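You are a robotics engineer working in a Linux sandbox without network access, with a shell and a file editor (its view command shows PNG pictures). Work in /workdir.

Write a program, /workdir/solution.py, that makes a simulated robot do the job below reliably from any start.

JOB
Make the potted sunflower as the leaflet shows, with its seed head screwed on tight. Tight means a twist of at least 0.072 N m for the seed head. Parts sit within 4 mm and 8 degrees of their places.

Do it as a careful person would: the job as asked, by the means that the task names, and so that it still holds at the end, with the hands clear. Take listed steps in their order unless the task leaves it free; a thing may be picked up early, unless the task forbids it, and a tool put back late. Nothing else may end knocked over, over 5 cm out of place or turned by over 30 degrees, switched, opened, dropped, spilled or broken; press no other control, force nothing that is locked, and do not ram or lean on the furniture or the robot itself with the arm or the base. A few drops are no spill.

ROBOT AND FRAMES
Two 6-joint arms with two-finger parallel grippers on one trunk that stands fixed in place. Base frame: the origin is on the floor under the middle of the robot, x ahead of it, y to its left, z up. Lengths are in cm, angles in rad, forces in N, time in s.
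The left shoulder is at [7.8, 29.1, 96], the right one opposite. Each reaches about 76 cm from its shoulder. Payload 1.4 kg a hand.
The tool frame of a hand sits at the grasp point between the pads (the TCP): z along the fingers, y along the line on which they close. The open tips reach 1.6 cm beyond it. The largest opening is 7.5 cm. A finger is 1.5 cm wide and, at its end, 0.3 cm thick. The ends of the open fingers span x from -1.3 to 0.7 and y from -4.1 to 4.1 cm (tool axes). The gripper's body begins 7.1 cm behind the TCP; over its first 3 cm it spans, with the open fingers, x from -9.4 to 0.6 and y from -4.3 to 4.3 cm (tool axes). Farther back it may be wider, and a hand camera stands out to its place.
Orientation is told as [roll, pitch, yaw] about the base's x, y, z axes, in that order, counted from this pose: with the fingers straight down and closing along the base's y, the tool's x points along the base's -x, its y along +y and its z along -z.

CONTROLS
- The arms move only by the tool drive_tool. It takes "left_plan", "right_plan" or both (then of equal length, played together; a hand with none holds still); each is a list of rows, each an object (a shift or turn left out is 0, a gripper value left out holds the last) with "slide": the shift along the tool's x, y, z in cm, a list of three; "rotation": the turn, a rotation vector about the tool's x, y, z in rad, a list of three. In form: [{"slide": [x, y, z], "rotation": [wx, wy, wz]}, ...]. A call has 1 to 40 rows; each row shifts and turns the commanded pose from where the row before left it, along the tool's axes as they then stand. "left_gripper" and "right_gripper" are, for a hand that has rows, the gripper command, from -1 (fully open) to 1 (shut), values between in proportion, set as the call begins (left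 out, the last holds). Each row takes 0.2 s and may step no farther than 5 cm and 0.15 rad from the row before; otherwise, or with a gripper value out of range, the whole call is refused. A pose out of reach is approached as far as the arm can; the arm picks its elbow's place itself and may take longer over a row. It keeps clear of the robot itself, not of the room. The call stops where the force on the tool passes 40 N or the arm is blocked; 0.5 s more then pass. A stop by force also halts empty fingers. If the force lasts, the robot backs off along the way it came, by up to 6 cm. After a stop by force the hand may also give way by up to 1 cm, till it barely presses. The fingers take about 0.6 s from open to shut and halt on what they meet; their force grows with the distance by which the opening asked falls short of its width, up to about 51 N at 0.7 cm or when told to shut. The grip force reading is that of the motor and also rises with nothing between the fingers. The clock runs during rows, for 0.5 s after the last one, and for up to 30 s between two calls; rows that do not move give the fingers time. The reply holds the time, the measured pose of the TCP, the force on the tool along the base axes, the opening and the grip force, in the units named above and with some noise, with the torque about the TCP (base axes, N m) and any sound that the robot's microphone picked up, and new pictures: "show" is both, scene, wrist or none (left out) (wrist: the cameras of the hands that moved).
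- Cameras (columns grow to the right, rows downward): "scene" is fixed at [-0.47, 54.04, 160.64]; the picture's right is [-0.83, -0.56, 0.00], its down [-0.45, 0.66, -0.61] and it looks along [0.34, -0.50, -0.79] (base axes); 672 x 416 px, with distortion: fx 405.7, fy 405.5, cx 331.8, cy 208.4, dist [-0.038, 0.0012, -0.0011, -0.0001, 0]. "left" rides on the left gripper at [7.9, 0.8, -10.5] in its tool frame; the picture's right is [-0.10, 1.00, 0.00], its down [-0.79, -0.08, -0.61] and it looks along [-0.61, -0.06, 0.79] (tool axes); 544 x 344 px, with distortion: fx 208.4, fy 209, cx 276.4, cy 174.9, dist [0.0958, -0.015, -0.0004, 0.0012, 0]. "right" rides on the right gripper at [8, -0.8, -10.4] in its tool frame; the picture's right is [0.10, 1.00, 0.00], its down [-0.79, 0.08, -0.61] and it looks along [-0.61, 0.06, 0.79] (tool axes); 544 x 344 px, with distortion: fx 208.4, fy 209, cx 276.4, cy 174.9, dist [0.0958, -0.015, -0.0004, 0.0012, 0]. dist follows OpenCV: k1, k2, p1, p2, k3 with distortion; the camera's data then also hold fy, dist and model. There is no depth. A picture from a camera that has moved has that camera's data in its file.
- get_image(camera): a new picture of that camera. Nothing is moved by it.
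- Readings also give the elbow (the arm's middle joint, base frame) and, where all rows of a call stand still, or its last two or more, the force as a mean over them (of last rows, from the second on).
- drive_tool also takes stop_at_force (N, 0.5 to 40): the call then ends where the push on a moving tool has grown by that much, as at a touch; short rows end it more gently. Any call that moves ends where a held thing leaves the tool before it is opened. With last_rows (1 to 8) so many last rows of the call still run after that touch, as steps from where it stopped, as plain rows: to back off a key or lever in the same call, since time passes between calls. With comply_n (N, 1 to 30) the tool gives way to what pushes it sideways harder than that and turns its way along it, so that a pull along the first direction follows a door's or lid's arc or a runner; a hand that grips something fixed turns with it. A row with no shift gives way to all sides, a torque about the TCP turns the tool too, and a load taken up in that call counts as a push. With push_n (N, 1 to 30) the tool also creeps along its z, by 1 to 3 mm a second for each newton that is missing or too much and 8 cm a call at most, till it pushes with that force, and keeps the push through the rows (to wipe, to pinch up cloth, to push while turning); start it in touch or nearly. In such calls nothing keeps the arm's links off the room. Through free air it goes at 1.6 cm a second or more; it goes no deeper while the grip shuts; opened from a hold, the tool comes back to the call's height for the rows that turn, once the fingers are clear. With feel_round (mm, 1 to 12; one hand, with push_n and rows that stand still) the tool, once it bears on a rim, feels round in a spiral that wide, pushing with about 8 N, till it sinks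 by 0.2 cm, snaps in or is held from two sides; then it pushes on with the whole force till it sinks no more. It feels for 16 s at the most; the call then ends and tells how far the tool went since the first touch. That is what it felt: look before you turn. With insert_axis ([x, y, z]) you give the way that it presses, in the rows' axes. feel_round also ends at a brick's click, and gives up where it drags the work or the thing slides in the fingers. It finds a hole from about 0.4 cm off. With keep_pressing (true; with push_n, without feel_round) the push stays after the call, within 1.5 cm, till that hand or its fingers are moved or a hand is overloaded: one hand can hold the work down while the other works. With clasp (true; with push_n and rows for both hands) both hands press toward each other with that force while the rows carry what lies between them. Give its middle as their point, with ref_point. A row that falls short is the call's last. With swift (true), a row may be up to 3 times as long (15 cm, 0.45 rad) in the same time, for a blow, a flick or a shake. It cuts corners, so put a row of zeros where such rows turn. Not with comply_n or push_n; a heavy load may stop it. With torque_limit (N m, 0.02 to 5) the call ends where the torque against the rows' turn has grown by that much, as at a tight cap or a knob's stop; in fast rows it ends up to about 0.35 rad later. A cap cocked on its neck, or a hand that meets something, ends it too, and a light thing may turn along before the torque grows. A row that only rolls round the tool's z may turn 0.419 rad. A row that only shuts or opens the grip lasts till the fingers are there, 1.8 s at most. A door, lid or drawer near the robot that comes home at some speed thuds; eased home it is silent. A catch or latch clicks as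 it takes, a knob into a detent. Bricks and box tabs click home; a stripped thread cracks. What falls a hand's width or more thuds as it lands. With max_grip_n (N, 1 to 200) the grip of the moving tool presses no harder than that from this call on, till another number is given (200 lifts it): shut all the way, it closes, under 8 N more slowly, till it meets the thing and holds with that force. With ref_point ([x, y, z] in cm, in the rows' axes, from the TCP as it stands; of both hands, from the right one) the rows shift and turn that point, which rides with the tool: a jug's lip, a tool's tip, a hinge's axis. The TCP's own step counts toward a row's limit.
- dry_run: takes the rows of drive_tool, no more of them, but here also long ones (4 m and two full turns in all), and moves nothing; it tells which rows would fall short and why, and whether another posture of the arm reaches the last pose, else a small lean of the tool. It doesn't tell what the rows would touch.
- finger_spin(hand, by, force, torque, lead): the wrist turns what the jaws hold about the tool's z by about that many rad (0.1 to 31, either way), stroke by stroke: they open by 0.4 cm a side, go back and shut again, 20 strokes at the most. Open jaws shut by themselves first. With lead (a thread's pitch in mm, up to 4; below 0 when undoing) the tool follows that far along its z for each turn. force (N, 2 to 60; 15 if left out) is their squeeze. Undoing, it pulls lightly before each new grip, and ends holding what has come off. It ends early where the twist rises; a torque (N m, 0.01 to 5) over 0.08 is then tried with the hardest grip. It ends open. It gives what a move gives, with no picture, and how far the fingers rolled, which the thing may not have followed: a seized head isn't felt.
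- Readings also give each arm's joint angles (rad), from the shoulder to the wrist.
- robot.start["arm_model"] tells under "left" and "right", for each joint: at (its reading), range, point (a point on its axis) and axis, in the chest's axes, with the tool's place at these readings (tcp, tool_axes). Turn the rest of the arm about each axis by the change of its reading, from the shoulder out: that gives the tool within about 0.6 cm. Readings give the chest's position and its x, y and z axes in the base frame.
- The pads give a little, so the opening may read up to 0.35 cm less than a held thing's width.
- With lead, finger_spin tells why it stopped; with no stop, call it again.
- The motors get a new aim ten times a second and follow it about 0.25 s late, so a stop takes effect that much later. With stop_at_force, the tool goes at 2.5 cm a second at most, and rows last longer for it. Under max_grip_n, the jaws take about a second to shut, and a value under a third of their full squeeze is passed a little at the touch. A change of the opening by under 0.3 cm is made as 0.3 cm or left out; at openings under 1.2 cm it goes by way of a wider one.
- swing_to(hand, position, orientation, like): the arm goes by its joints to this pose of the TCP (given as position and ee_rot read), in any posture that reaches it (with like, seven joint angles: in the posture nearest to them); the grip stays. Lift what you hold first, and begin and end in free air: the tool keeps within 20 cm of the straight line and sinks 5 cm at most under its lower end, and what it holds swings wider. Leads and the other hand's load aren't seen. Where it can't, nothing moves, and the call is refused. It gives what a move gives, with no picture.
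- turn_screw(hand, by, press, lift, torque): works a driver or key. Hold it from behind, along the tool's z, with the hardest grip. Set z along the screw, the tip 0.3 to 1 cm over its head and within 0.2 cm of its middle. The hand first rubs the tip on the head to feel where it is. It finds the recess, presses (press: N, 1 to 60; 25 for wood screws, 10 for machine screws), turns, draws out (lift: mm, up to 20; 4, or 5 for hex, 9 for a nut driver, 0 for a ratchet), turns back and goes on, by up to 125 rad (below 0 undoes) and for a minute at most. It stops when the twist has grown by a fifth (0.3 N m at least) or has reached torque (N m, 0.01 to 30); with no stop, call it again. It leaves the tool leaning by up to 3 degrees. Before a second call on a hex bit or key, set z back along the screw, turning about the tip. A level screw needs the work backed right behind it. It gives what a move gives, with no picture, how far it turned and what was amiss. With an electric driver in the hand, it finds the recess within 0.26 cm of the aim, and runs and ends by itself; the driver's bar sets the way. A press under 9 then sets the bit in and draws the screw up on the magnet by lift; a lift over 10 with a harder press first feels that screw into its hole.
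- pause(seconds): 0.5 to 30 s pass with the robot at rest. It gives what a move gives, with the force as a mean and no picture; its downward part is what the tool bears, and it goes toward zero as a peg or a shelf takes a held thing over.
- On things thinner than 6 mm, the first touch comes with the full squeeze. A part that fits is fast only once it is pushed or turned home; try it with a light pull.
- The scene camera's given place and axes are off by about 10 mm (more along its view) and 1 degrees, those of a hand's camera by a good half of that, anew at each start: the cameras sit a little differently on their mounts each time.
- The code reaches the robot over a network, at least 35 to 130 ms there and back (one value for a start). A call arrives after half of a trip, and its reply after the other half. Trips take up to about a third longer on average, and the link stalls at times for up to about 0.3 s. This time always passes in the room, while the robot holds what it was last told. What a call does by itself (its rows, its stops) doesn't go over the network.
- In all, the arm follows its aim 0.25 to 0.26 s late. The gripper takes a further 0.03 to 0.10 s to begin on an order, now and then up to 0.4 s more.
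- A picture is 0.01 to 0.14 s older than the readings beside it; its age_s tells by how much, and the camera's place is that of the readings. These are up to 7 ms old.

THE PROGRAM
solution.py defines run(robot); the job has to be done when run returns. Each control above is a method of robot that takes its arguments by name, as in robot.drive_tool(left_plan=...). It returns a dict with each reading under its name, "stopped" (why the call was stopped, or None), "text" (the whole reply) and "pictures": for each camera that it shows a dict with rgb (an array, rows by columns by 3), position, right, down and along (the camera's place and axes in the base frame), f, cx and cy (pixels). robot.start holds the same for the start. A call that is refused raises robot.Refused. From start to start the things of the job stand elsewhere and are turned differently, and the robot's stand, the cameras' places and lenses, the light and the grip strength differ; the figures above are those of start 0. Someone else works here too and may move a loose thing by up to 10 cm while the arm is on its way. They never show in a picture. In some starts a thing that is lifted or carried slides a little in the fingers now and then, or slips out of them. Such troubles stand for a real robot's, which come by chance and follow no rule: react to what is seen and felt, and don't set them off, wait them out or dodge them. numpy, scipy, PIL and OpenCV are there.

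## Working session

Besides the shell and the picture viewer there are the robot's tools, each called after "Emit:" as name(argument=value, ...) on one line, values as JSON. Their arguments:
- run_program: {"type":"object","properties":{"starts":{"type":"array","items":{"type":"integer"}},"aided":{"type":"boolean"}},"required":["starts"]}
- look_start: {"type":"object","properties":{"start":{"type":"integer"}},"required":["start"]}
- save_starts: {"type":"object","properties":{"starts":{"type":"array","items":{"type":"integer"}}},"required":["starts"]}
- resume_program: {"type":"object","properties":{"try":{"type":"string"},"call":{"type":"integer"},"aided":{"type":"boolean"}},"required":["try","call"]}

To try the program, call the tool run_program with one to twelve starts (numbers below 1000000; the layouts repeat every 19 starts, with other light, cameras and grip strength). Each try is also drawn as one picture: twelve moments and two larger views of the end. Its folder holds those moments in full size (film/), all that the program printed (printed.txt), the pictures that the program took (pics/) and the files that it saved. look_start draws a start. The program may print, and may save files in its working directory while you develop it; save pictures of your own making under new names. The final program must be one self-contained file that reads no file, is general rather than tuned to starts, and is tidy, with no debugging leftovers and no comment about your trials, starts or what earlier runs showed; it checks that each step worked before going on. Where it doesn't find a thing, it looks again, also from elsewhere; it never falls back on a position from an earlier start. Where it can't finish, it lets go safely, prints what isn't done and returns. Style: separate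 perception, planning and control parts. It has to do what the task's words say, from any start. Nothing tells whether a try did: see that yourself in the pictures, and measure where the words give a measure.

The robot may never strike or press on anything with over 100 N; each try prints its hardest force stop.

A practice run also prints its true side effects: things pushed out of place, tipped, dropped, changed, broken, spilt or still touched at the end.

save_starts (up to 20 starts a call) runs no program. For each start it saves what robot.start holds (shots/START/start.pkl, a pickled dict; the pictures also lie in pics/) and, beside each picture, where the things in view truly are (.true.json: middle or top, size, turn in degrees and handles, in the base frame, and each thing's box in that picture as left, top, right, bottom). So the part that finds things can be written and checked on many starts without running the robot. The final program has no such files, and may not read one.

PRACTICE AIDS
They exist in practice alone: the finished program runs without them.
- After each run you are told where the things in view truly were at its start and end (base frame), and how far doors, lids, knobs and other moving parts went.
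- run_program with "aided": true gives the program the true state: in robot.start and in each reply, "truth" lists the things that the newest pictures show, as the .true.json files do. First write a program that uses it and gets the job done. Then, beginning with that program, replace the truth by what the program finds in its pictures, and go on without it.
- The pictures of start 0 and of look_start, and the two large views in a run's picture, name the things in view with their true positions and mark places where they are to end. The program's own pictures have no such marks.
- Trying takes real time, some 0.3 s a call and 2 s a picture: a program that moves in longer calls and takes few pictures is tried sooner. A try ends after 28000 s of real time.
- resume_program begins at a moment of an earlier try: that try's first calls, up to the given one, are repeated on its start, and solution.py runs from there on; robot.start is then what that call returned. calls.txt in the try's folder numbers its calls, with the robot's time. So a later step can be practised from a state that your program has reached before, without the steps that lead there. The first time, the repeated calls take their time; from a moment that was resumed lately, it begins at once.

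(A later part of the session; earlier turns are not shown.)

```bash
cd /workdir/dev; cat p8_job.py shim.py
```

```text
# ==================================================================================== job

# places to look from: reach, azimuth, height, pitch, swivel
AT_WALL = ((32, 0.0, 104, 0.95, 0.45), (32, 0.0, 104, 0.95, -0.2))
SURVEY = ((24, 0.0, 100, 0.0, 0.0), (27, 0.65, 100, 0.15, 0.0), (34, 0.55, 100, 0.55, -0.55),
          (28, -0.25, 99, 0.4, 0.65))
ELSEWHERE = ((32, -0.5, 100, 0.35, 0.0), (42, 0.0, 100, 0.6, 0.0), (46, 0.3, 102, 0.8, 0.5),
             (22, 0.9, 98, -0.1, 0.3), (40, 1.0, 98, 0.3, 0.0))
PINCH_DEPTH = 2.8       # how far each fingertip is sent into the pot's side; the arms' give turns it into force
HANDY = 3.3             # the merit under which a part may better be moved aside first
TURNING_SQUEEZE = 7.0   # N
TIGHT = 0.12            # N m; the twist to be felt, with a margin over the 0.072 asked for


class Job(Hands):
    """The steps of the leaflet, each with its checks."""

    def tour(self, places, opening, views):
        """Takes a picture with both hands from each of these places."""
        self.body.set_opening({arm: opening for arm in self.body.arms})
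        for place in places:
            self.body.travel({arm: [arm.joints_for(station(arm, *place))] for arm in self.body.arms})
            views += self.look_both().values()

    def survey(self):
        """Looks over the bench, calibrates both arms by it and finds all things."""
        body, scene, views = self.body, self.scene, []
        for arm in body.arms:
            if arm.pose[2, 3] < 98:
                body.slide(arm, hand_frame([*arm.pose[:2, 3], 100], 0.0, 0.35), 2.0)
        self.tour(AT_WALL, FULL_OPENING, views)
        self.tour(AT_WALL[-1:] + SURVEY, 0.0, views)
        if not all([calibrate_fingers(arm, [view for view in views if view.arm is arm]) for arm in body.arms]):
            raise Trouble("the fingers are not clearly seen")
        views = views[-2 * len(SURVEY):]
        calibrate_arms(body.arms, views)
        boards, pot = calibrate_arms(body.arms, views), search(POT, views, scene.may_hold)
        if boards is None or pot is None:
            raise Trouble("the boards and the pot are not clearly seen")
        scene.boards, scene.seen[POT] = list(boards), pot
        scene.keep_off_leaflet()
        for kind in SEATS:
            self.note(kind, search(kind, views, scene.may_hold))
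        if STEM in scene.seen and stands(STEM, scene.seen[STEM].pose):
            scene.fixtures.append((scene.seen[STEM].pose, (1.1, 1.1), 0.0, 2.7))

    def note(self, kind, sighting):
        """Takes in what a search found, with what is known of how things rest; the pot takes its plant along."""
        scene = self.scene
        if sighting and kind is POT:
            shift = (sighting.point - scene.seen[POT].point) * [1, 1, 0]
            for part in (POT, *scene.built):
                scene.seen[part].pose = shifted(scene.seen[part].pose, shift)
        elif sighting:
            if stands(kind, sighting.pose):
                board = min(scene.boards, key=lambda pose: length(pose[:3, 3] - sighting.point))
                sighting.pose = upright(sighting.point, yaw_of(board))
            elif kind is SEED_HEAD:
                sighting.pose = scene.at_rest(sighting.pose)
            scene.seen[kind] = sighting
        return sighting

    def find(self, kind, views, places):
        """Looks for a loose thing over the whole bench, from more and more places; tells whether it was found."""
        while len(views) < 3 or not self.note(kind, search(kind, views, self.scene.may_hold)):
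            if not places:
                return False
            place = places.pop(0)
            for arm in self.body.arms:
                q, room, _ = self.planner.rate(arm, station(arm, *place)[None])
                if room[0] > 2 and arm not in self.scene.held:
                    self.go(arm, q[0])
                    views.append(self.body.look(arm))
        return True

    def clear_hands(self):
        """Takes both hands home.  A part that is on the plant is left there; any other stays in the hand."""
        scene = self.scene
        for arm in sorted(self.body.arms, key=lambda arm: self.planner.clearance(arm, arm.q[None])[0]):
            if arm.held_width is None:
                scene.held.pop(arm, None)
            cramped = self.planner.clearance(arm, arm.q[None])[0] < 1.5
            if arm in scene.held and not scene.on_plant(scene.held[arm][0], scene.carried(arm)):
                self.lift(arm, 2.0 * cramped)
            elif arm in scene.held or cramped:
                self.let_go(arm)
            self.rest(arm)

    def face_plant(self, kind):
        """Brings both cameras to see the plant where this part belongs."""
        point = self.scene.seen[POT].point + (STEM_SEAT + (8 if kind is STEM else (SEATS[kind] + STEM_LENGTH) / 2)) * UP
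        for arm in self.body.arms:
            self.watch(self.body.other(arm), point, 0.25)

    def take_stock(self, kind):
        """After a mishap: finds the pot, the plant and this part anew."""
        scene, arms = self.scene, self.body.arms
        self.clear_hands()
        views, places = [], list(SURVEY + ELSEWHERE)
        if not self.find(POT, views, places):
            raise Trouble("the pot is nowhere to be seen")
        before = None if kind in scene.built else scene.seen.pop(kind, None)
        known = kind in scene.built or scene.held or self.find(kind, views, [])
        self.rest(*arms)
        if scene.built or not known:
            self.face_plant(kind)
            close_views = self.sight()
            known = known or self.see_on_plant(kind, close_views)
            self.rest(*arms)
        if not (known or self.find(kind, views, places)):
            raise Trouble(f"the {kind.name} is nowhere to be seen")
        now = scene.seen.get(kind)
        if before and now and length(now.point - before.point) < 1 and angle_between(now.axis, before.axis) < 0.2:
            now.pose = frame(turn_onto(now.axis, before.axis) @ now.pose[:3, :3], now.point)
        self.rest(*arms)

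    def measure_pot(self):
        """Measures the pot and the yaw of its square hole from close by."""
        views = []
        for arm in self.body.arms:
            if arm not in self.scene.held:
                self.go(arm, self.planner.overlook(arm, self.scene.seen[POT].point + SOIL_HEIGHT * UP, 19))
                views.append(self.body.look(arm))
                self.rest(arm)
        pot = measure(POT, views, self.scene.seen[POT].pose, doubt(2, 0.3, 0.005, 0.005), (30, 20, 12, 8, 5, 3))
        if pot.support < SURE:
            raise Trouble("the pot is not where it should be")
        tries = [measure(POT_HOLE, views, upright(pot.point, yaw), doubt(0.3, 0.3, 0.005, 0.2), (4, 3, 2, 2))
                 for yaw in np.arange(4) * np.pi / 8]
        best = max(tries, key=lambda sighting: sighting.support)
        self.scene.seen[POT] = Sighting(upright([*best.point[:2], TABLE], yaw_of(best.pose)), best.covariance)

    def pull_pot(self, pull, pinches):
        """Draws the pot along between the fingertips of both hands."""
        body, scene = self.body, self.scene

        def poses(shift, out):
            return {arm: shifted(pinch, scene.seen[POT].point + shift + [0, arm.side * out, 0])
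                    for arm, pinch in pinches.items()}

        def slide(starts, goals, free):
            body.drive({arm: arm.joints_for(between(starts[arm], goals[arm], 0.6)) for arm in goals}, free)

        for arm, ready in poses(0, 2.2).items():
            self.go_to(arm, ready)
        self.sight()
        drawn = pull + 0.6 * unit(pull)
        slide({arm: arm.pose for arm in pinches}, poses(0, -PINCH_DEPTH), False)
        slide(poses(0, -PINCH_DEPTH), poses(drawn, -PINCH_DEPTH), False)
        print("pinch", [(arm.force, arm.pose[:3, 3]) for arm in pinches])  # dbg
        slide({arm: arm.pose for arm in pinches}, poses(drawn + UP, 3.0), True)
        self.note(POT, Sighting(shifted(scene.seen[POT].pose, pull), scene.seen[POT].covariance))
        print("pull to", scene.seen[POT].point)  # dbg
        self.rest(*body.arms)

    def fetch_pot(self, kind):
        """Brings the pot, if need be, to where both arms reach over the top of the stem."""
        scene, planner = self.scene, self.planner
        if not (scene.held or scene.built and planner.reach_to(scene.seen[POT].point) < 51):
            pull, pinches = planner.pull()
            if length(pull) > 1.5:
                self.pull_pot(pull, pinches)
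                if scene.built:
                    self.take_stock(kind)
        if not scene.built:
            self.measure_pot()

    def take(self, kind):
        """Picks up a part so that it can be carried to its seat, after laying it elsewhere if that takes it."""
        planner, scene = self.planner, self.scene
        merit, arm, grip = planner.way_to_seat(kind, scene.seen[kind].pose)
        if merit < HANDY and not scene.on_plant(kind, scene.seen[kind].pose):
            other_merit, mover, first_grip, pose = planner.way_aside(kind)
            if other_merit + 1.5 > merit:
                print("aside", kind.name, mover.name, merit, other_merit, pose[:3, 3], pose[:3, 2])  # dbg
                self.grasp(mover, kind, first_grip)
                self.lift(mover, 5)
                self.set_down(mover, pose @ inverse(scene.held[mover][1]))
                merit, arm, grip = planner.way_to_seat(kind, scene.seen[kind].pose)
        if arm is None:
            raise Trouble(f"neither hand can take the {kind.name} to its seat")
        print("take", kind.name, arm.name, round(merit, 1), round(np.arccos(-grip[2, 2]), 2))  # dbg
        self.grasp(arm, kind, grip)
        if not scene.on_plant(kind, scene.carried(arm)):
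            self.lift(arm, 5)
        return arm

    def present(self, arm, kind):
        """Holds a part over the plant, and brings the other hand's camera to watch."""
        planner, scene = self.planner, self.scene
        grip, yaw, points = inverse(scene.held[arm][1]), yaw_of(scene.carried(arm)), planner.seat_track(kind)
        if not scene.on_plant(kind, scene.carried(arm)):
            yaw, merit = planner.carrying(arm, kind, grip)
            if not np.isfinite(merit):
                self.put_away(arm)
                raise Trouble(f"the {kind.name} could not be carried to its seat as it was held")
            self.go_to(arm, upright(points[0], yaw) @ grip)
        track = [upright(point, yaw) @ grip for point in points]
        if kind is SEED_HEAD:
            track += [upright(points[1], yaw) @ grip for yaw in planner.sweep(arm, grip, points[1])[::3]]
        self.watch(arm, points[0] - (1 if kind is STEM else 2) * UP, 0.5 if kind is STEM else 0.1, track)

    def read_foot(self, arm):
        """Sees how the held stem's square foot is turned; tells whether that is other than was thought."""
        views, stem = list(self.sight(pot=POT_HOLE).values()), self.scene.carried(arm)
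        tries = [measure(STEM_FOOT, views, stem @ upright(0.0, yaw), doubt(0.1, 0.15, 0.003, 0.1), (3, 2, 2))
                 for yaw in np.arange(6) * np.pi / 12]
        best = max(tries, key=lambda sighting: sighting.support)
        print("foot", [round(t.support, 2) for t in tries], [round(yaw_of(inverse(stem) @ t.pose), 2) for t in tries])  # dbg
        if best.support < tries[0].support + 0.12:
            return False
        self.scene.held[arm] = STEM, inverse(arm.pose) @ stem @ upright(0.0, yaw_of(inverse(stem) @ best.pose))
        return True

    def plant_stem(self, arm):
        """Sets the stem's square foot into the pot's hole, and works it down to the bottom."""
        lead_in = entry_height(STEM) - 0.3
        if self.height_of(arm, STEM) > lead_in - 0.4:
            if self.read_foot(arm):
                self.rest(self.body.other(arm))
                self.present(arm, STEM)
            self.enter(arm, STEM, lead_in, 0.09)
        twists, before = [0.0, 0.09, -0.18, 0.27, -0.36, 0.47, -0.58, 0.29], np.inf
        while twists:
            height = self.height_of(arm, STEM)
            if height < 0.45:
                return
            twist = twists.pop(0) if height > before - 0.3 else 0.0
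            self.place(arm, STEM, max(height - 1.3, -0.3), twist)
            self.sight()
            before = height
            print("stem", twist, apply(inverse(self.scene.mate(STEM)), self.scene.carried(arm)[:3, 3]), self.scene.carried(arm)[:2, 2], arm.force)  # dbg

    def thread_on(self, arm, kind):
        """Passes a part's bore over the stem's tip, and for the leaves over its shoulder, down toward the seat."""
        steps = {STEM_LENGTH: 0.15, STEM_SHOULDER: 0.055} if kind is LEAVES else {STEM_LENGTH: 0.05}
        for step, within in steps.items():
            if step < STEM_LENGTH and self.height_of(arm, kind) > step + 1:
                self.place(arm, kind, step + 0.7)
            if self.height_of(arm, kind) > step - 0.25:
                self.enter(arm, kind, step, within)
        if kind is SEED_HEAD:
            self.start_thread(arm)
        else:
            self.place(arm, kind, SEATS[kind] + (1.6 if kind is LEAVES else 0.2))

    def start_thread(self, arm):
        """Turns the seed head onto its thread as far as the hand goes."""
        head, stem = self.scene.carried(arm), self.scene.seen[STEM]
        centre = np.r_[(stem.point + head[:3, 3])[:2] / 2, head[2, 3] - 0.1]
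        grip = inverse(upright(head[:3, 3], yaw_of(head))) @ arm.pose
        yaws = self.planner.sweep(arm, grip, centre)
        if len(yaws):
            start = yaws.mean() + wrap(yaw_of(head) - yaws.mean())
            self.swing(arm, grip, centre, start, min(yaws[-1], start))

    def seated(self, kind):
        """Whether a part was last seen down on its seat; for the seed head, on its thread."""
        room = {SEED_HEAD: THREAD_START - SEATS[SEED_HEAD] + 0.25, LEAVES: 0.7}.get(kind, 0.35)
        seen = self.scene.seen[kind]
        if np.isfinite(self.scene.over_seat(kind, seen.pose)): print("check", kind.name, round(self.scene.over_seat(kind, seen.pose), 2), round(seen.tilt, 3))  # dbg
        return self.scene.over_seat(kind, seen.pose) < room and seen.tilt < 0.14

    def add(self, kind):
        """Puts one part in its place."""
        scene = self.scene
        if not (kind in scene.seen or scene.held):
            raise Trouble(f"the {kind.name} was not seen")
        if scene.held or not self.seated(kind):
            if scene.held or not scene.on_plant(kind, scene.seen[kind].pose):
                self.fetch_pot(kind)
            arm = next(iter(scene.held)) if scene.held else self.take(kind)
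            self.present(arm, kind)
            self.plant_stem(arm) if kind is STEM else self.thread_on(arm, kind)
            yaw = yaw_of(inverse(scene.mate(kind)) @ scene.carried(arm))
            self.let_go(arm)
            if not (self.see_on_plant(kind, self.look_both(), yaw) and self.seated(kind)):
                raise Trouble(f"the {kind.name} is not seen on its seat")
            self.rest(arm, self.body.other(arm))
        scene.built.append(kind)

    def tighten(self, kind):
        """Screws the seed head down, stroke by stroke, till the twist is felt."""
        body, scene, planner = self.body, self.scene, self.planner
        self.fetch_pot(kind)
        centre = scene.seen[kind].point
        grips = [shifted(grip_frame(kind, 0.0, pitch), -0.3 * UP) for pitch in (0.5, 0.6)]
        yaws, arm, grip = max(((planner.sweep(arm, grip, centre), arm, grip) for grip in grips for arm in body.arms),
                              key=lambda way: len(way[0]) - 0.01 * length(way[1].base - centre))
        if len(yaws) < 5:
            raise Trouble("neither hand has room to turn the seed head")
        body.set_opening({arm: 5.5})
        self.go_to(arm, upright(centre + 3 * UP, yaws.mean()) @ grip)
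        self.watch(arm, centre, 0.1, [upright(centre, yaw) @ grip for yaw in yaws[::3]])
        self.sight()
        body.slide(arm, upright(scene.seen[kind].point + UP, yaws.mean()) @ grip, 0.5)
        self.swing(arm, grip, scene.seen[kind].point + 0.6 * UP, yaws.mean(), yaws[0], free=True)
        marks, free_twists = np.linspace(yaws[0], yaws[-1], 5), []
        for stroke in range(int(40 / (yaws[0] - yaws[-1]))):
            for attempt in range(4):
                self.sight()
                centre = scene.seen[kind].point
                goal = upright(centre, yaws[0]) @ grip
                miss = goal[:3, 3] - arm.pose[:3, 3]
                if length(miss[:2]) < 0.4 and abs(miss[2]) < 0.25:
                    break
                body.slide(arm, goal, 0.5)
            body.set_opening({arm: 0.0}, TURNING_SQUEEZE)
            row = []  # dbg
            for start, end in zip(marks, marks[1:]):
                self.swing(arm, grip, centre - 0.15 * UP, start, end)
                friction = np.clip(np.median(free_twists), 0, 0.2) if len(free_twists) > 3 else 0.05
                row.append(arm.moment[2])  # dbg
                if arm.moment[2] - friction > 0.75 * TIGHT and body.feel_twist(arm, 5) - friction > TIGHT:
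                    print("tight", stroke, np.array(row), friction, scene.over_seat(kind, scene.seen[kind].pose))  # dbg
                    self.let_go(arm)
                    self.sight()
                    self.rest(arm, body.other(arm))
                    return
                free_twists.append(arm.moment[2])
            print("stroke", stroke, attempt, miss, np.array(row), arm.opening, round(scene.over_seat(kind, scene.seen[kind].pose), 2))  # dbg
            body.ease(arm)
            body.set_opening({arm: 5.5})
            self.swing(arm, grip, centre, yaws[-1], yaws[0], free=True)
        raise Trouble("the seed head did not come tight")

    def persist(self, step, kind):
        """Does a step with a part; after a mishap it takes stock and tries again."""
        for attempt in range(6):
            try:
                if attempt:
                    self.take_stock(kind)
                return step(kind)
            except Trouble as trouble:
                print(f"Trying again: {trouble}.")
        raise Trouble(f"it kept going wrong with the {kind.name}")

    def steps(self):
        return ([self.survey] + [lambda kind=kind: self.persist(self.add, kind) for kind in SEATS]
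                + [lambda: self.persist(self.tighten, SEED_HEAD)])


def run(robot):
    for step in Job(robot).steps():
        step()


# ---------------------------------------------------------------- development shim (not in the final file)
import pickle as _pk, traceback as _tb, base64 as _b64, zlib as _zl, time as _time
np.set_printoptions(precision=2, suppress=True, linewidth=170)
import builtins as _bi
_TXT = []
def print(*a, **k):
    line = " ".join(map(str, a)); _TXT.append(line)
    if line.startswith(("Try", "  !", "  ~", "END", "Not", "  File", "Trace")): _bi.print(line[:400])
_LOG = {"views": [], "fits": [], "calls": [], "ckpt": {}}
_NAMES = {'plaster-filled flower pot': POT, 'sunflower stem': STEM, 'leaf pair': LEAVES, 'calyx': CALYX,
          'large petal ring': LARGE_RING, 'small petal ring': SMALL_RING, 'seed head': SEED_HEAD}
_KINDS = {k: v for k, v in globals().items() if isinstance(v, Kind)}
_KNAME = {v: k for k, v in _KINDS.items()}
class _Proxy:
    def __init__(s, robot, n=0): s._r = robot; s.start = robot.start; s.Refused = robot.Refused; s.n = n; s.truth = {}; s.last = robot.start
    def __getattr__(s, name):
        f = getattr(s._r, name)
        def g(*a, **k):
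            r = f(*a, **k); s.n += 1; s.last = r
            tr = r.get("truth")
            if tr:
                for t in (tr["things"] if isinstance(tr, dict) else tr): s.truth[t["name"]] = dict(t, call=s.n)
            _LOG["calls"].append(dict(n=s.n, name=name, args={x: y for x, y in k.items() if "plan" not in x}, rows=max([len(y) for x, y in k.items() if "plan" in x] + [0]),
                aims={a.name: a.aim.copy() for a in _JOB[0].body.arms},
                reply={x: y for x, y in r.items() if x not in ("pictures", "arm_model")}))
            if r.get("stopped") or "out of reach" in r["text"]: print("  !", s.n, r.get("stopped"), [l[:150] for l in r["text"].split("\n") if "reach" in l])
            for l in r["text"].split("\n"):
                if "sound" in l.lower() or "heard" in l.lower(): print("  ~", s.n, l[:150])
            return r
        return g
_JOB = [None]
def _cal(a): return dict(offsets=a.offsets.copy(), mount=a.mount.copy(), grip=a.grip.copy(), q=a.q.copy(), opening=a.opening, way=a.way.copy(), drift=a.drift.copy(), stand=a.stand.copy())
_look = Body.look
def _look2(self, arm):
    v = _look(self, arm); v.n = self.robot.n
    p = self.robot.last["pictures"][arm.name]
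    _LOG["views"].append(dict(n=v.n, arm=arm.name, pic={k: x for k, x in p.items() if k != "rgb"}, arms={a.name: _cal(a) for a in self.arms},
                              truth={k: dict(t) for k, t in self.robot.truth.items()},
                              held={a.name: (_KNAME[h[0]], h[1]) for a, h in _JOB[0].scene.held.items()}))
    return v
Body.look = _look2
_mt = measure_together
def measure_together(things, cameras, reaches, riders=()):
    r = _mt(things, cameras, reaches, riders)
    d = lambda T: {_KNAME.get(x, x.name): (y.pose.copy(), y.covariance.copy(), y.support if len(y.outlines) else 0) for x, y in T.items()}
    nm = lambda x: _KNAME[x] if isinstance(x, Kind) else x.n
    _LOG["fits"].append(dict(things=d(things), views=[v.n for v in cameras], slack=list(cameras.values()), reaches=reaches, riders=[(nm(a), nm(b)) for a, b in riders],
                             found=d(r[0]), cameras=[v.camera for v in cameras], cams=list(r[1].values()), per={_KNAME[x]: [(round(float(o.sum())), len(o)) for o in y.outlines] for x, y in r[0].items()}, at=_JOB[0].body.robot.n))
    return r
class _P(_pk.Pickler):
    def persistent_id(s, o):
        if isinstance(o, Kind): return _KNAME[o]
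        if isinstance(o, _Proxy): return "robot"
        if isinstance(o, type) and o.__name__ in globals() and globals()[o.__name__] is o and o.__module__ == Kind.__module__: return "cls:" + o.__name__
def _dump(job):
    import io; f = io.BytesIO(); _P(f, 2).dump(job); return f.getvalue()
def _load(data, robot):
    import io
    class U(_pk.Unpickler):
        def persistent_load(s, i): return robot if i == "robot" else globals()[i[4:] if i.startswith("cls:") else i]
    return U(io.BytesIO(data)).load()
def run(robot):
    if _RESUME:
        first, n, data = _RESUME; robot = _Proxy(robot, n); job = _load(_zl.decompress(_b64.b64decode(data)), robot)
    else:
        first = 0; robot = _Proxy(robot); job = Job(robot)
        _LOG["start"] = {k: ({c: {x: y for x, y in p.items() if x != "rgb"} for c, p in v.items()} if k == "pictures" else v) for k, v in robot.start.items()}
    _JOB[0] = job
    try:
        for i, step in enumerate(job.steps()):
            if i < first: continue
            _LOG["ckpt"][i] = (robot.n, _dump(job))
            if i >= _STOP: break
            t = _time.process_time(); step()
            print("step", i, "done: call", robot.n, "clock", [c["reply"]["clock"] for c in _LOG["calls"] if "clock" in c["reply"]][-1:], "cpu %.0f" % (_time.process_time() - t))
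        _extra(job)
    except Exception:
        _TXT.append(_tb.format_exc()); print("END", _tb.format_exc().splitlines()[-1], [l.strip()[-30:] for l in _tb.format_exc().splitlines() if "File" in l][-3:])
    _LOG["ckpt"]["end"] = (robot.n, _dump(job))
    open("out.txt", "w").write("\n".join(_TXT) + "\n"); print("END", [l for l in _TXT if l.startswith("step")][-1:], [l for l in _TXT if l.startswith("tight")])
    _pk.dump(_LOG, open("log.pkl", "wb"))
def _extra(job): pass
```

```bash
cd /workdir/runs; grep -H "^tight" */out.txt | cut -c1-170; for d in 029_start31 029_start34 028_start8; do echo $d; grep "^stroke" $d/out.txt | cut -c1-120; done
```

```text
026_start2/out.txt:tight 10 [0.1  0.24] 0.03 0.04943847298681092
028_start17/out.txt:tight 11 [0.15 0.14 0.24] 0.04 0.07693035561361583
028_start18/out.txt:tight 10 [0.01 0.06 0.26] 0.04 0.05025408972291601
028_start8/out.txt:tight 10 [0.11 0.2 ] 0.03 0.058388394512949304
029_start31/out.txt:tight 11 [0.23] 0.05 -0.03724272504564041
029_start34/out.txt:tight 10 [0.02 0.1  0.17] 0.03 0.08638060950001503
029_start31
stroke 0 2 [-0.11  0.   -0.11] [0.02 0.05 0.01 0.  ] 3.97 0.26
stroke 1 0 [ 0.06 -0.08 -0.14] [0.04 0.06 0.04 0.02] 3.84 0.25
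stroke 2 0 [-0.1   0.1  -0.08] [0.06 0.   0.04 0.06] 3.97 0.2
stroke 3 0 [-0.06  0.14 -0.  ] [0.04 0.05 0.01 0.04] 3.94 0.21
stroke 4 0 [ 0.04 -0.   -0.13] [0.06 0.03 0.06 0.  ] 3.88 0.15
stroke 5 0 [-0.1   0.14 -0.07] [0.01 0.05 0.04 0.05] 3.94 0.15
stroke 6 0 [0.06 0.02 0.02] [0.06 0.07 0.06 0.  ] 3.97 0.09
stroke 7 0 [-0.07  0.1   0.11] [0.05 0.02 0.06 0.04] 3.88 0.12
stroke 8 0 [ 0.1   0.06 -0.09] [0.02 0.06 0.05 0.02] 3.94 0.06
stroke 9 1 [ 0.05  0.07 -0.13] [0.05 0.06 0.04 0.06] 3.97 0.1
stroke 10 3 [-0.14 -0.11 -0.53] [0.07 0.05 0.08 0.18] 3.84 -0.01
029_start34
stroke 0 1 [0.02 0.05 0.03] [0.05 0.05 0.07 0.04] 3.89 0.41
stroke 1 0 [ 0.06  0.13 -0.  ] [0.03 0.02 0.06 0.02] 3.95 0.41
stroke 2 0 [-0.01  0.09 -0.12] [0.04 0.02 0.03 0.03] 3.93 0.37
stroke 3 0 [0.08 0.15 0.11] [0.04 0.   0.02 0.06] 3.91 0.32
stroke 4 0 [ 0.06 -0.11  0.12] [ 0.02  0.03  0.03 -0.01] 3.96 0.29
stroke 5 0 [ 0.01  0.13 -0.07] [ 0.03 -0.01  0.06  0.01] 3.85 0.26
stroke 6 0 [ 0.    0.01 -0.  ] [0.03 0.02 0.   0.05] 3.96 0.21
stroke 7 0 [-0.11  0.03 -0.04] [0.05 0.05 0.05 0.02] 3.91 0.19
stroke 8 0 [ 0.11  0.18 -0.18] [0.01 0.02 0.03 0.03] 3.93 0.15
stroke 9 0 [-0.01 -0.   -0.02] [ 0.01  0.03  0.06 -0.01] 3.95 0.1
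028_start8
stroke 0 1 [0.01 0.02 0.15] [0.01 0.04 0.05 0.01] 3.85 0.29
stroke 1 0 [ 0.24 -0.03  0.11] [0.04 0.03 0.03 0.  ] 3.98 0.28
stroke 2 0 [-0.09  0.06  0.04] [0.03 0.06 0.04 0.03] 3.9 0.25
stroke 3 0 [-0.03 -0.02 -0.  ] [0.04 0.05 0.07 0.01] 3.95 0.25
stroke 4 0 [ 0.09 -0.03 -0.17] [0.01 0.04 0.02 0.03] 3.95 0.21
stroke 5 0 [ 0.04  0.08 -0.02] [0.07 0.03 0.05 0.02] 3.9 0.19
stroke 6 0 [-0.09 -0.04  0.03] [0.04 0.02 0.01 0.02] 3.95 0.15
stroke 7 0 [ 0.14 -0.   -0.22] [0.02 0.02 0.05 0.04] 3.85 0.1
stroke 8 0 [-0.05 -0.03  0.12] [0.04 0.03 0.   0.06] 3.95 0.07
stroke 9 0 [-0.12  0.04  0.04] [0.04 0.03 0.04 0.03] 3.9 0.09
```

```bash
cd /workdir/dev; cat ed.py; cat lib.py; ls /workdir /workdir/dev /workdir/runs
```

```text
def sub(f,a,b):
    f={'0':'p0_head.py','2':'p2_shapes.py','3':'p3_vision.py','4':'p4_scene.py','5':'p5_control.py','6':'p6_plan.py','7':'p7_hands.py','8':'p8_job.py'}.get(str(f),f)
    s=open(f).read(); assert s.count(a)==1,(f,s.count(a),a); open(f,'w').write(s.replace(a,b))
def cut(f,a,b,new=''):
    f={'0':'p0_head.py','2':'p2_shapes.py','3':'p3_vision.py','4':'p4_scene.py','5':'p5_control.py','6':'p6_plan.py','7':'p7_hands.py','8':'p8_job.py'}.get(str(f),f)
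    s=open(f).read(); assert s.count(a)==1,(f,s.count(a),a); i=s.index(a); j=s.index(b,i); open(f,'w').write(s[:i]+new+s[j:])
import os,pickle,glob,json,time
from scipy.optimize import least_squares
_d='/workdir/dev'
for _f in sorted(glob.glob(_d+'/p[0-9]_*.py')):
    if 'tmp' not in _f: exec(compile(open(_f).read(),_f,'exec'))
np.set_printoptions(precision=3,suppress=True,linewidth=170)
def load(path):
    S,L=pickle.load(open(path,'rb')); A={n:Arm(S,n) for n in ('left','right')}; V=[]
    for l in L:
        a=A[l['arm']]; a.q=l['q']; a.opening=l['opening']; v=View(l['pic'],a); v.log=l; V.append(v)
    return S,A,V
def show(view,items=(),scale=2,crop=None,gamma=0.75):
    "items: (pixels,colour)"
    im=(255*np.clip(view.rgb[...,::-1],0,1)**gamma).astype(np.uint8)
    x0,y0,x1,y1=crop or (0,0,im.shape[1],im.shape[0]); x0=max(int(x0),0); y0=max(int(y0),0)
    im=im[y0:int(y1),x0:int(x1)]
    if im.size==0: return np.zeros((10,10,3),np.uint8)
    im=cv2.resize(im,None,fx=scale,fy=scale,interpolation=cv2.INTER_CUBIC)
    for px,c in items:
        for p in px:
            if np.all(np.abs(p)<5000): cv2.circle(im,tuple(np.int32(((p-[x0,y0]+0.5)*scale-0.5)*8)),8,c,-1,cv2.LINE_AA,3)
    return im[::-1,::-1].copy()
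def hcat(ims):
    H=max(i.shape[0] for i in ims); return np.hstack([cv2.copyMakeBorder(i,0,H-i.shape[0],0,3,0) for i in ims])
def vcat(ims):
    W=max(i.shape[1] for i in ims); return np.vstack([cv2.copyMakeBorder(i,0,3,0,W-i.shape[1],0) for i in ims])
def grid(ims,n,out='../v/a.png'): cv2.imwrite(out,vcat([hcat(ims[i:i+n]) for i in range(0,len(ims),n)]))
def nudged_own(P,x): return P@frame(turn(x[3:6]),x[:3])
def hulldist(view,placement,pieces,px):
    "signed pixel distance of points to the union"
    best=np.full(len(px),1e9)
    for piece in pieces:
        p=view.pixels(apply(placement,piece)); loc=apply(placement,piece); fl=loc[:,:2]/loc[:,2:]
        o=cv2.convexHull(np.float32(fl*200),returnPoints=False)[:,0]; h=fl[o]*200; s=np.roll(h,-1,0)-h; n=unit(s)@[[0,-1],[1,0]]
        best=np.minimum(best,(px@n.T-np.sum(h*n,1)).max(1))
    return best
def undist(view,px):
    K=np.array([[view.focal[0],0,view.centre[0]],[0,view.focal[1],view.centre[1]],[0,0,1]])
    return cv2.undistortPoints(px[:,None].astype(float),K,view.distortion)[:,0]*200
NAMES={'plaster-filled flower pot':POT,'sunflower stem':STEM,'leaf pair':LEAVES,'calyx':CALYX,'large petal ring':LARGE_RING,'small petal ring':SMALL_RING,'seed head':SEED_HEAD}
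def truth(n):
    T={}
    for f in glob.glob(f'{_d}/../shots/{n%19}/pics/*.true.json'):
        for t in json.load(open(f))['things']: T[t['name']]=t
    return T
class FakeRobot:
    def __init__(s,n): s.start=pickle.load(open(f'{_d}/../shots/{n}/start.pkl','rb'))
def world(n):
    b=Body(FakeRobot(n)); sc=Scene(); T=truth(n)
    for name,k in NAMES.items():
        t=T[name]; sc.seen[k]=Sighting(upright([*t['centre'][:2],max(t['foot_top_z'][0],t['centre'][2]-t['size'][2]/2)],np.radians(t['yaw'])),np.eye(6))
    sc.boards=[upright([*T[k]['centre'][:2],75],np.radians(T[k]['yaw'])) for k in ('petal board','stem board')]
    sc.keep_off_leaflet()
    for a in b.arms: a.opening=0
    pl=Planner(b,sc)
    for a in b.arms: a.q=pl.home[a]
    return b,sc,pl
def hpr(P):
    z=P[:3,2]; h=heading_of(z); p=np.arccos(-z[2]); R=hand_frame(0.,h,p)[:3,:3].T@P[:3,:3]; return np.round([h,p,np.arctan2(R[1,0],R[0,0])],2)
def runlog(tag):
    run=sorted(glob.glob(f'{_d}/../runs/{tag}*'),key=len)[0]; L=pickle.load(open(run+'/log.pkl','rb')); L['dir']=run; return L
_S0=None
def arms_of(cal,start):
    A={}
    for n,c in cal.items():
        a=Arm(start,n); a.__dict__.update({k:np.copy(x) if isinstance(x,np.ndarray) else x for k,x in c.items()}); A[n]=a
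    return A
def startof(L):
    if 'start' in L: return L['start']
    n=L['dir'].split('start')[-1]
    for r in sorted(glob.glob(f'{_d}/../runs/*_start{n}/log.pkl'))[::-1]:
        M=pickle.load(open(r,'rb'))
        if isinstance(M,dict) and 'start' in M: L['start']=M['start']; return M['start']
def getview(L,n,cal=None):
    e=[v for v in L['views'] if v['n']==n][0]; A=arms_of(e['arms'],startof(L))
    if cal:
        for k,a in A.items(): a.offsets,a.mount,a.grip,a.stand=cal[k]['offsets'],cal[k]['mount'],cal[k]['grip'],cal[k].get('stand',np.eye(4))
    a=A[e['arm']]; o=A['left' if e['arm']=='right' else 'right']
    F=sorted([f for f in glob.glob(L['dir']+'/pics/*.png') if 'scene' not in f],key=lambda f:int(os.path.basename(f).split('_')[0]))
    f=F[len(F)-len(L['views'])+[v['n'] for v in L['views']].index(n)]; assert e['arm'] in f
    v=View(dict(e['pic'],rgb=cv2.imread(f)[...,::-1]),a); v.n=n; v.log=e; v.other=o
    v.hide(a.grip,fingers(a.opening)+[PALM]); v.hide(inverse(v.camera)@o.pose,fingers(o.opening)+HAND_BODY); return v
KINDS={k:v for k,v in list(globals().items()) if isinstance(v,Kind)}
def fitpics(L,ats,scale=4,w=70,h=50,up=0.5,draw=True,which=-1):
    ims=[]
    for f in [f for f in L['fits'] if f['at'] in ats]:
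        for n,cam in zip(f['views'],f['cams']):
            v=getview(L,n); it=[]
            for (k,(P,C,s)),col in zip(f['found'].items(),((255,255,0),(255,0,255),(0,0,255),(0,255,255),(255,0,0),(255,255,255),(0,255,0))):
                for c in KINDS[k].contours: it.append((v.outline(inverse(cam)@P,c.pieces)[1],col))
            c=v.pixels(apply(inverse(cam)@list(f['found'].values())[which][0],up*UP)); ims.append(show(v,it if draw else [],scale,(c[0]-w,c[1]-h,c[0]+w,c[1]+h)))
    return ims
def fitlist(L,a=0,b=1e9,last=2):
    for f in L['fits']:
        if a<=f['at']<=b:
            F=list(f['found'].items()); F=[x for i,x in enumerate(F) if x[0]=='STEM' or i>=len(F)-last+1]
            print(f['at'],*['%s %s %s %.2f'%(k[:5],P[:3,3].round(2),P[:2,2].round(3),s) for k,(P,C,s) in F],*[(c-d)[:3,3].round(2) for c,d in zip(f['cams'],f['cameras'])])
def calls(L,a,b,arm):
    for c in L['calls']:
        r=c['reply']
        if a<=c['n']<=b and c['name']!='get_image': print(c['n'],c['rows'],r['clock'],r[arm+'_position'],r[arm+'_grip_width'],'F',r[arm+'_ft_force'],'M',r[arm+'_moment'])
def loadjob(L,step):
    import io
    class U(pickle.Unpickler):
        def persistent_load(s,i): return None if i=='robot' else globals()[i[4:] if i.startswith('cls:') else i]
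    return U(io.BytesIO(L['ckpt'][step][1])).load()
def refit(L,f,**kw):
    V={n:getview(L,n) for n in f['views']}
    for v,c in zip(V.values(),f['cameras']): v.arm.drift=c@inverse(v.camera)@v.arm.drift
    things={KINDS[k]:Sighting(P,C) for k,(P,C,s) in f['things'].items()}
    nm=lambda x: KINDS[x] if isinstance(x,str) else V[x]
    return measure_together(things,{v:kw.get('slack',1)*s for v,s in zip(V.values(),f['slack'])},kw.get('reaches',f['reaches']),[(nm(a),nm(b)) for a,b in f['riders']])
def world2(n,upto=None):
    b,sc,pl=world(n); T=truth(n)
    for name,k in NAMES.items():
        if k in (POT,STEM): continue
        s=sc.seen[k]; tilt=np.radians(T[name].get('tilt',0))
        if tilt>0.03:
            mid=np.array(T[name]['centre']); places=[apply(inverse(bd),mid)[:2] for bd in sc.boards]
            be=min((bd[:3,:2]@(p-np.clip(p,-BOARD_HALVES+0.3,BOARD_HALVES-0.3)) for bd,p in zip(sc.boards,places)),key=length)
            R=turn(np.cross(UP,unit(be))*tilt)@s.pose[:3,:3]; s.pose=frame(R,mid-R[:,2]*T[name]['size'][2]/2)
    sc.fixtures.append((sc.seen[STEM].pose, (1.1, 1.1), 0.0, 2.7))
    for k in SEATS:
        if upto is None: break
        if not (sc.built and pl.reach_to(sc.seen[POT].point)<51):
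            pull,_=pl.pull()
            if length(pull)>1.5:
                for x in (POT,*sc.built): sc.seen[x].pose=shifted(sc.seen[x].pose,pull)
        if k is upto: break
        sc.seen[k]=Sighting(sc.mate(k)@upright(SEATS[k]*UP,1.57*(k is LEAVES)),np.eye(6)); sc.built.append(k)
    return b,sc,pl
/workdir:
bak3
dev
pics
runs
shots
solution.py
start0
v

/workdir/dev:
bak1
bak2
base0.py
base1.py
base2.py
build.py
cal.py
cal2.pkl
cal2.py
cal3.py
cam.py
cam0.pkl
cam14.pkl
cam6.pkl
cam9.pkl
e1.py
ed.py
fing.py
fitkin.py
kin0.py
lib.py
o1
o1.txt
o2
o2.txt
old_tmp.py
ortho.py
p0_head.py
p2_shapes.py
p3_vision.py
p4_scene.py
p5_control.py
p6_plan.py
p7_hands.py
p8_job.py
reg.py
reg2.py
reg3.py
res.py
sfm.py
shim.py
shp.py
sm.sh
t.py
t1.py
t2.py
t_creep.py
tile.py
x1.py
x2.py
x3.py
x4.py
x5.py
x_cal.py

/workdir/runs:
002_start2
003_start2
004_start2
005_start7
006_start0
008_start1
008_start10
008_start11
008_start13
008_start4
008_start7
009_start1
010_start1
011_start1
011_start4
012_start0
012_start7
013_start0
013_start7
014_start0
015_start0
015_start14
015_start6
015_start9
016_start0
016_start7
017_start0
017_start1
017_start2
017_start4
018_start0
019_start0
019_start1
019_start2
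019_start3
019_start4
019_start5
020_start0
021_start0
022_start0
023_start0
024_start0
024_start1
024_start2
024_start3
024_start5
024_start6
025_start0
025_start1
025_start2
025_start3
026_start0
026_start1
026_start2
026_start3
027_start1
027_start12
027_start15
027_start16
027_start17
027_start18
027_start23
027_start8
028_start1
028_start12
028_start15
028_start17
028_start18
028_start8
029_start20
029_start31
029_start34
029_start5
029_start7
```

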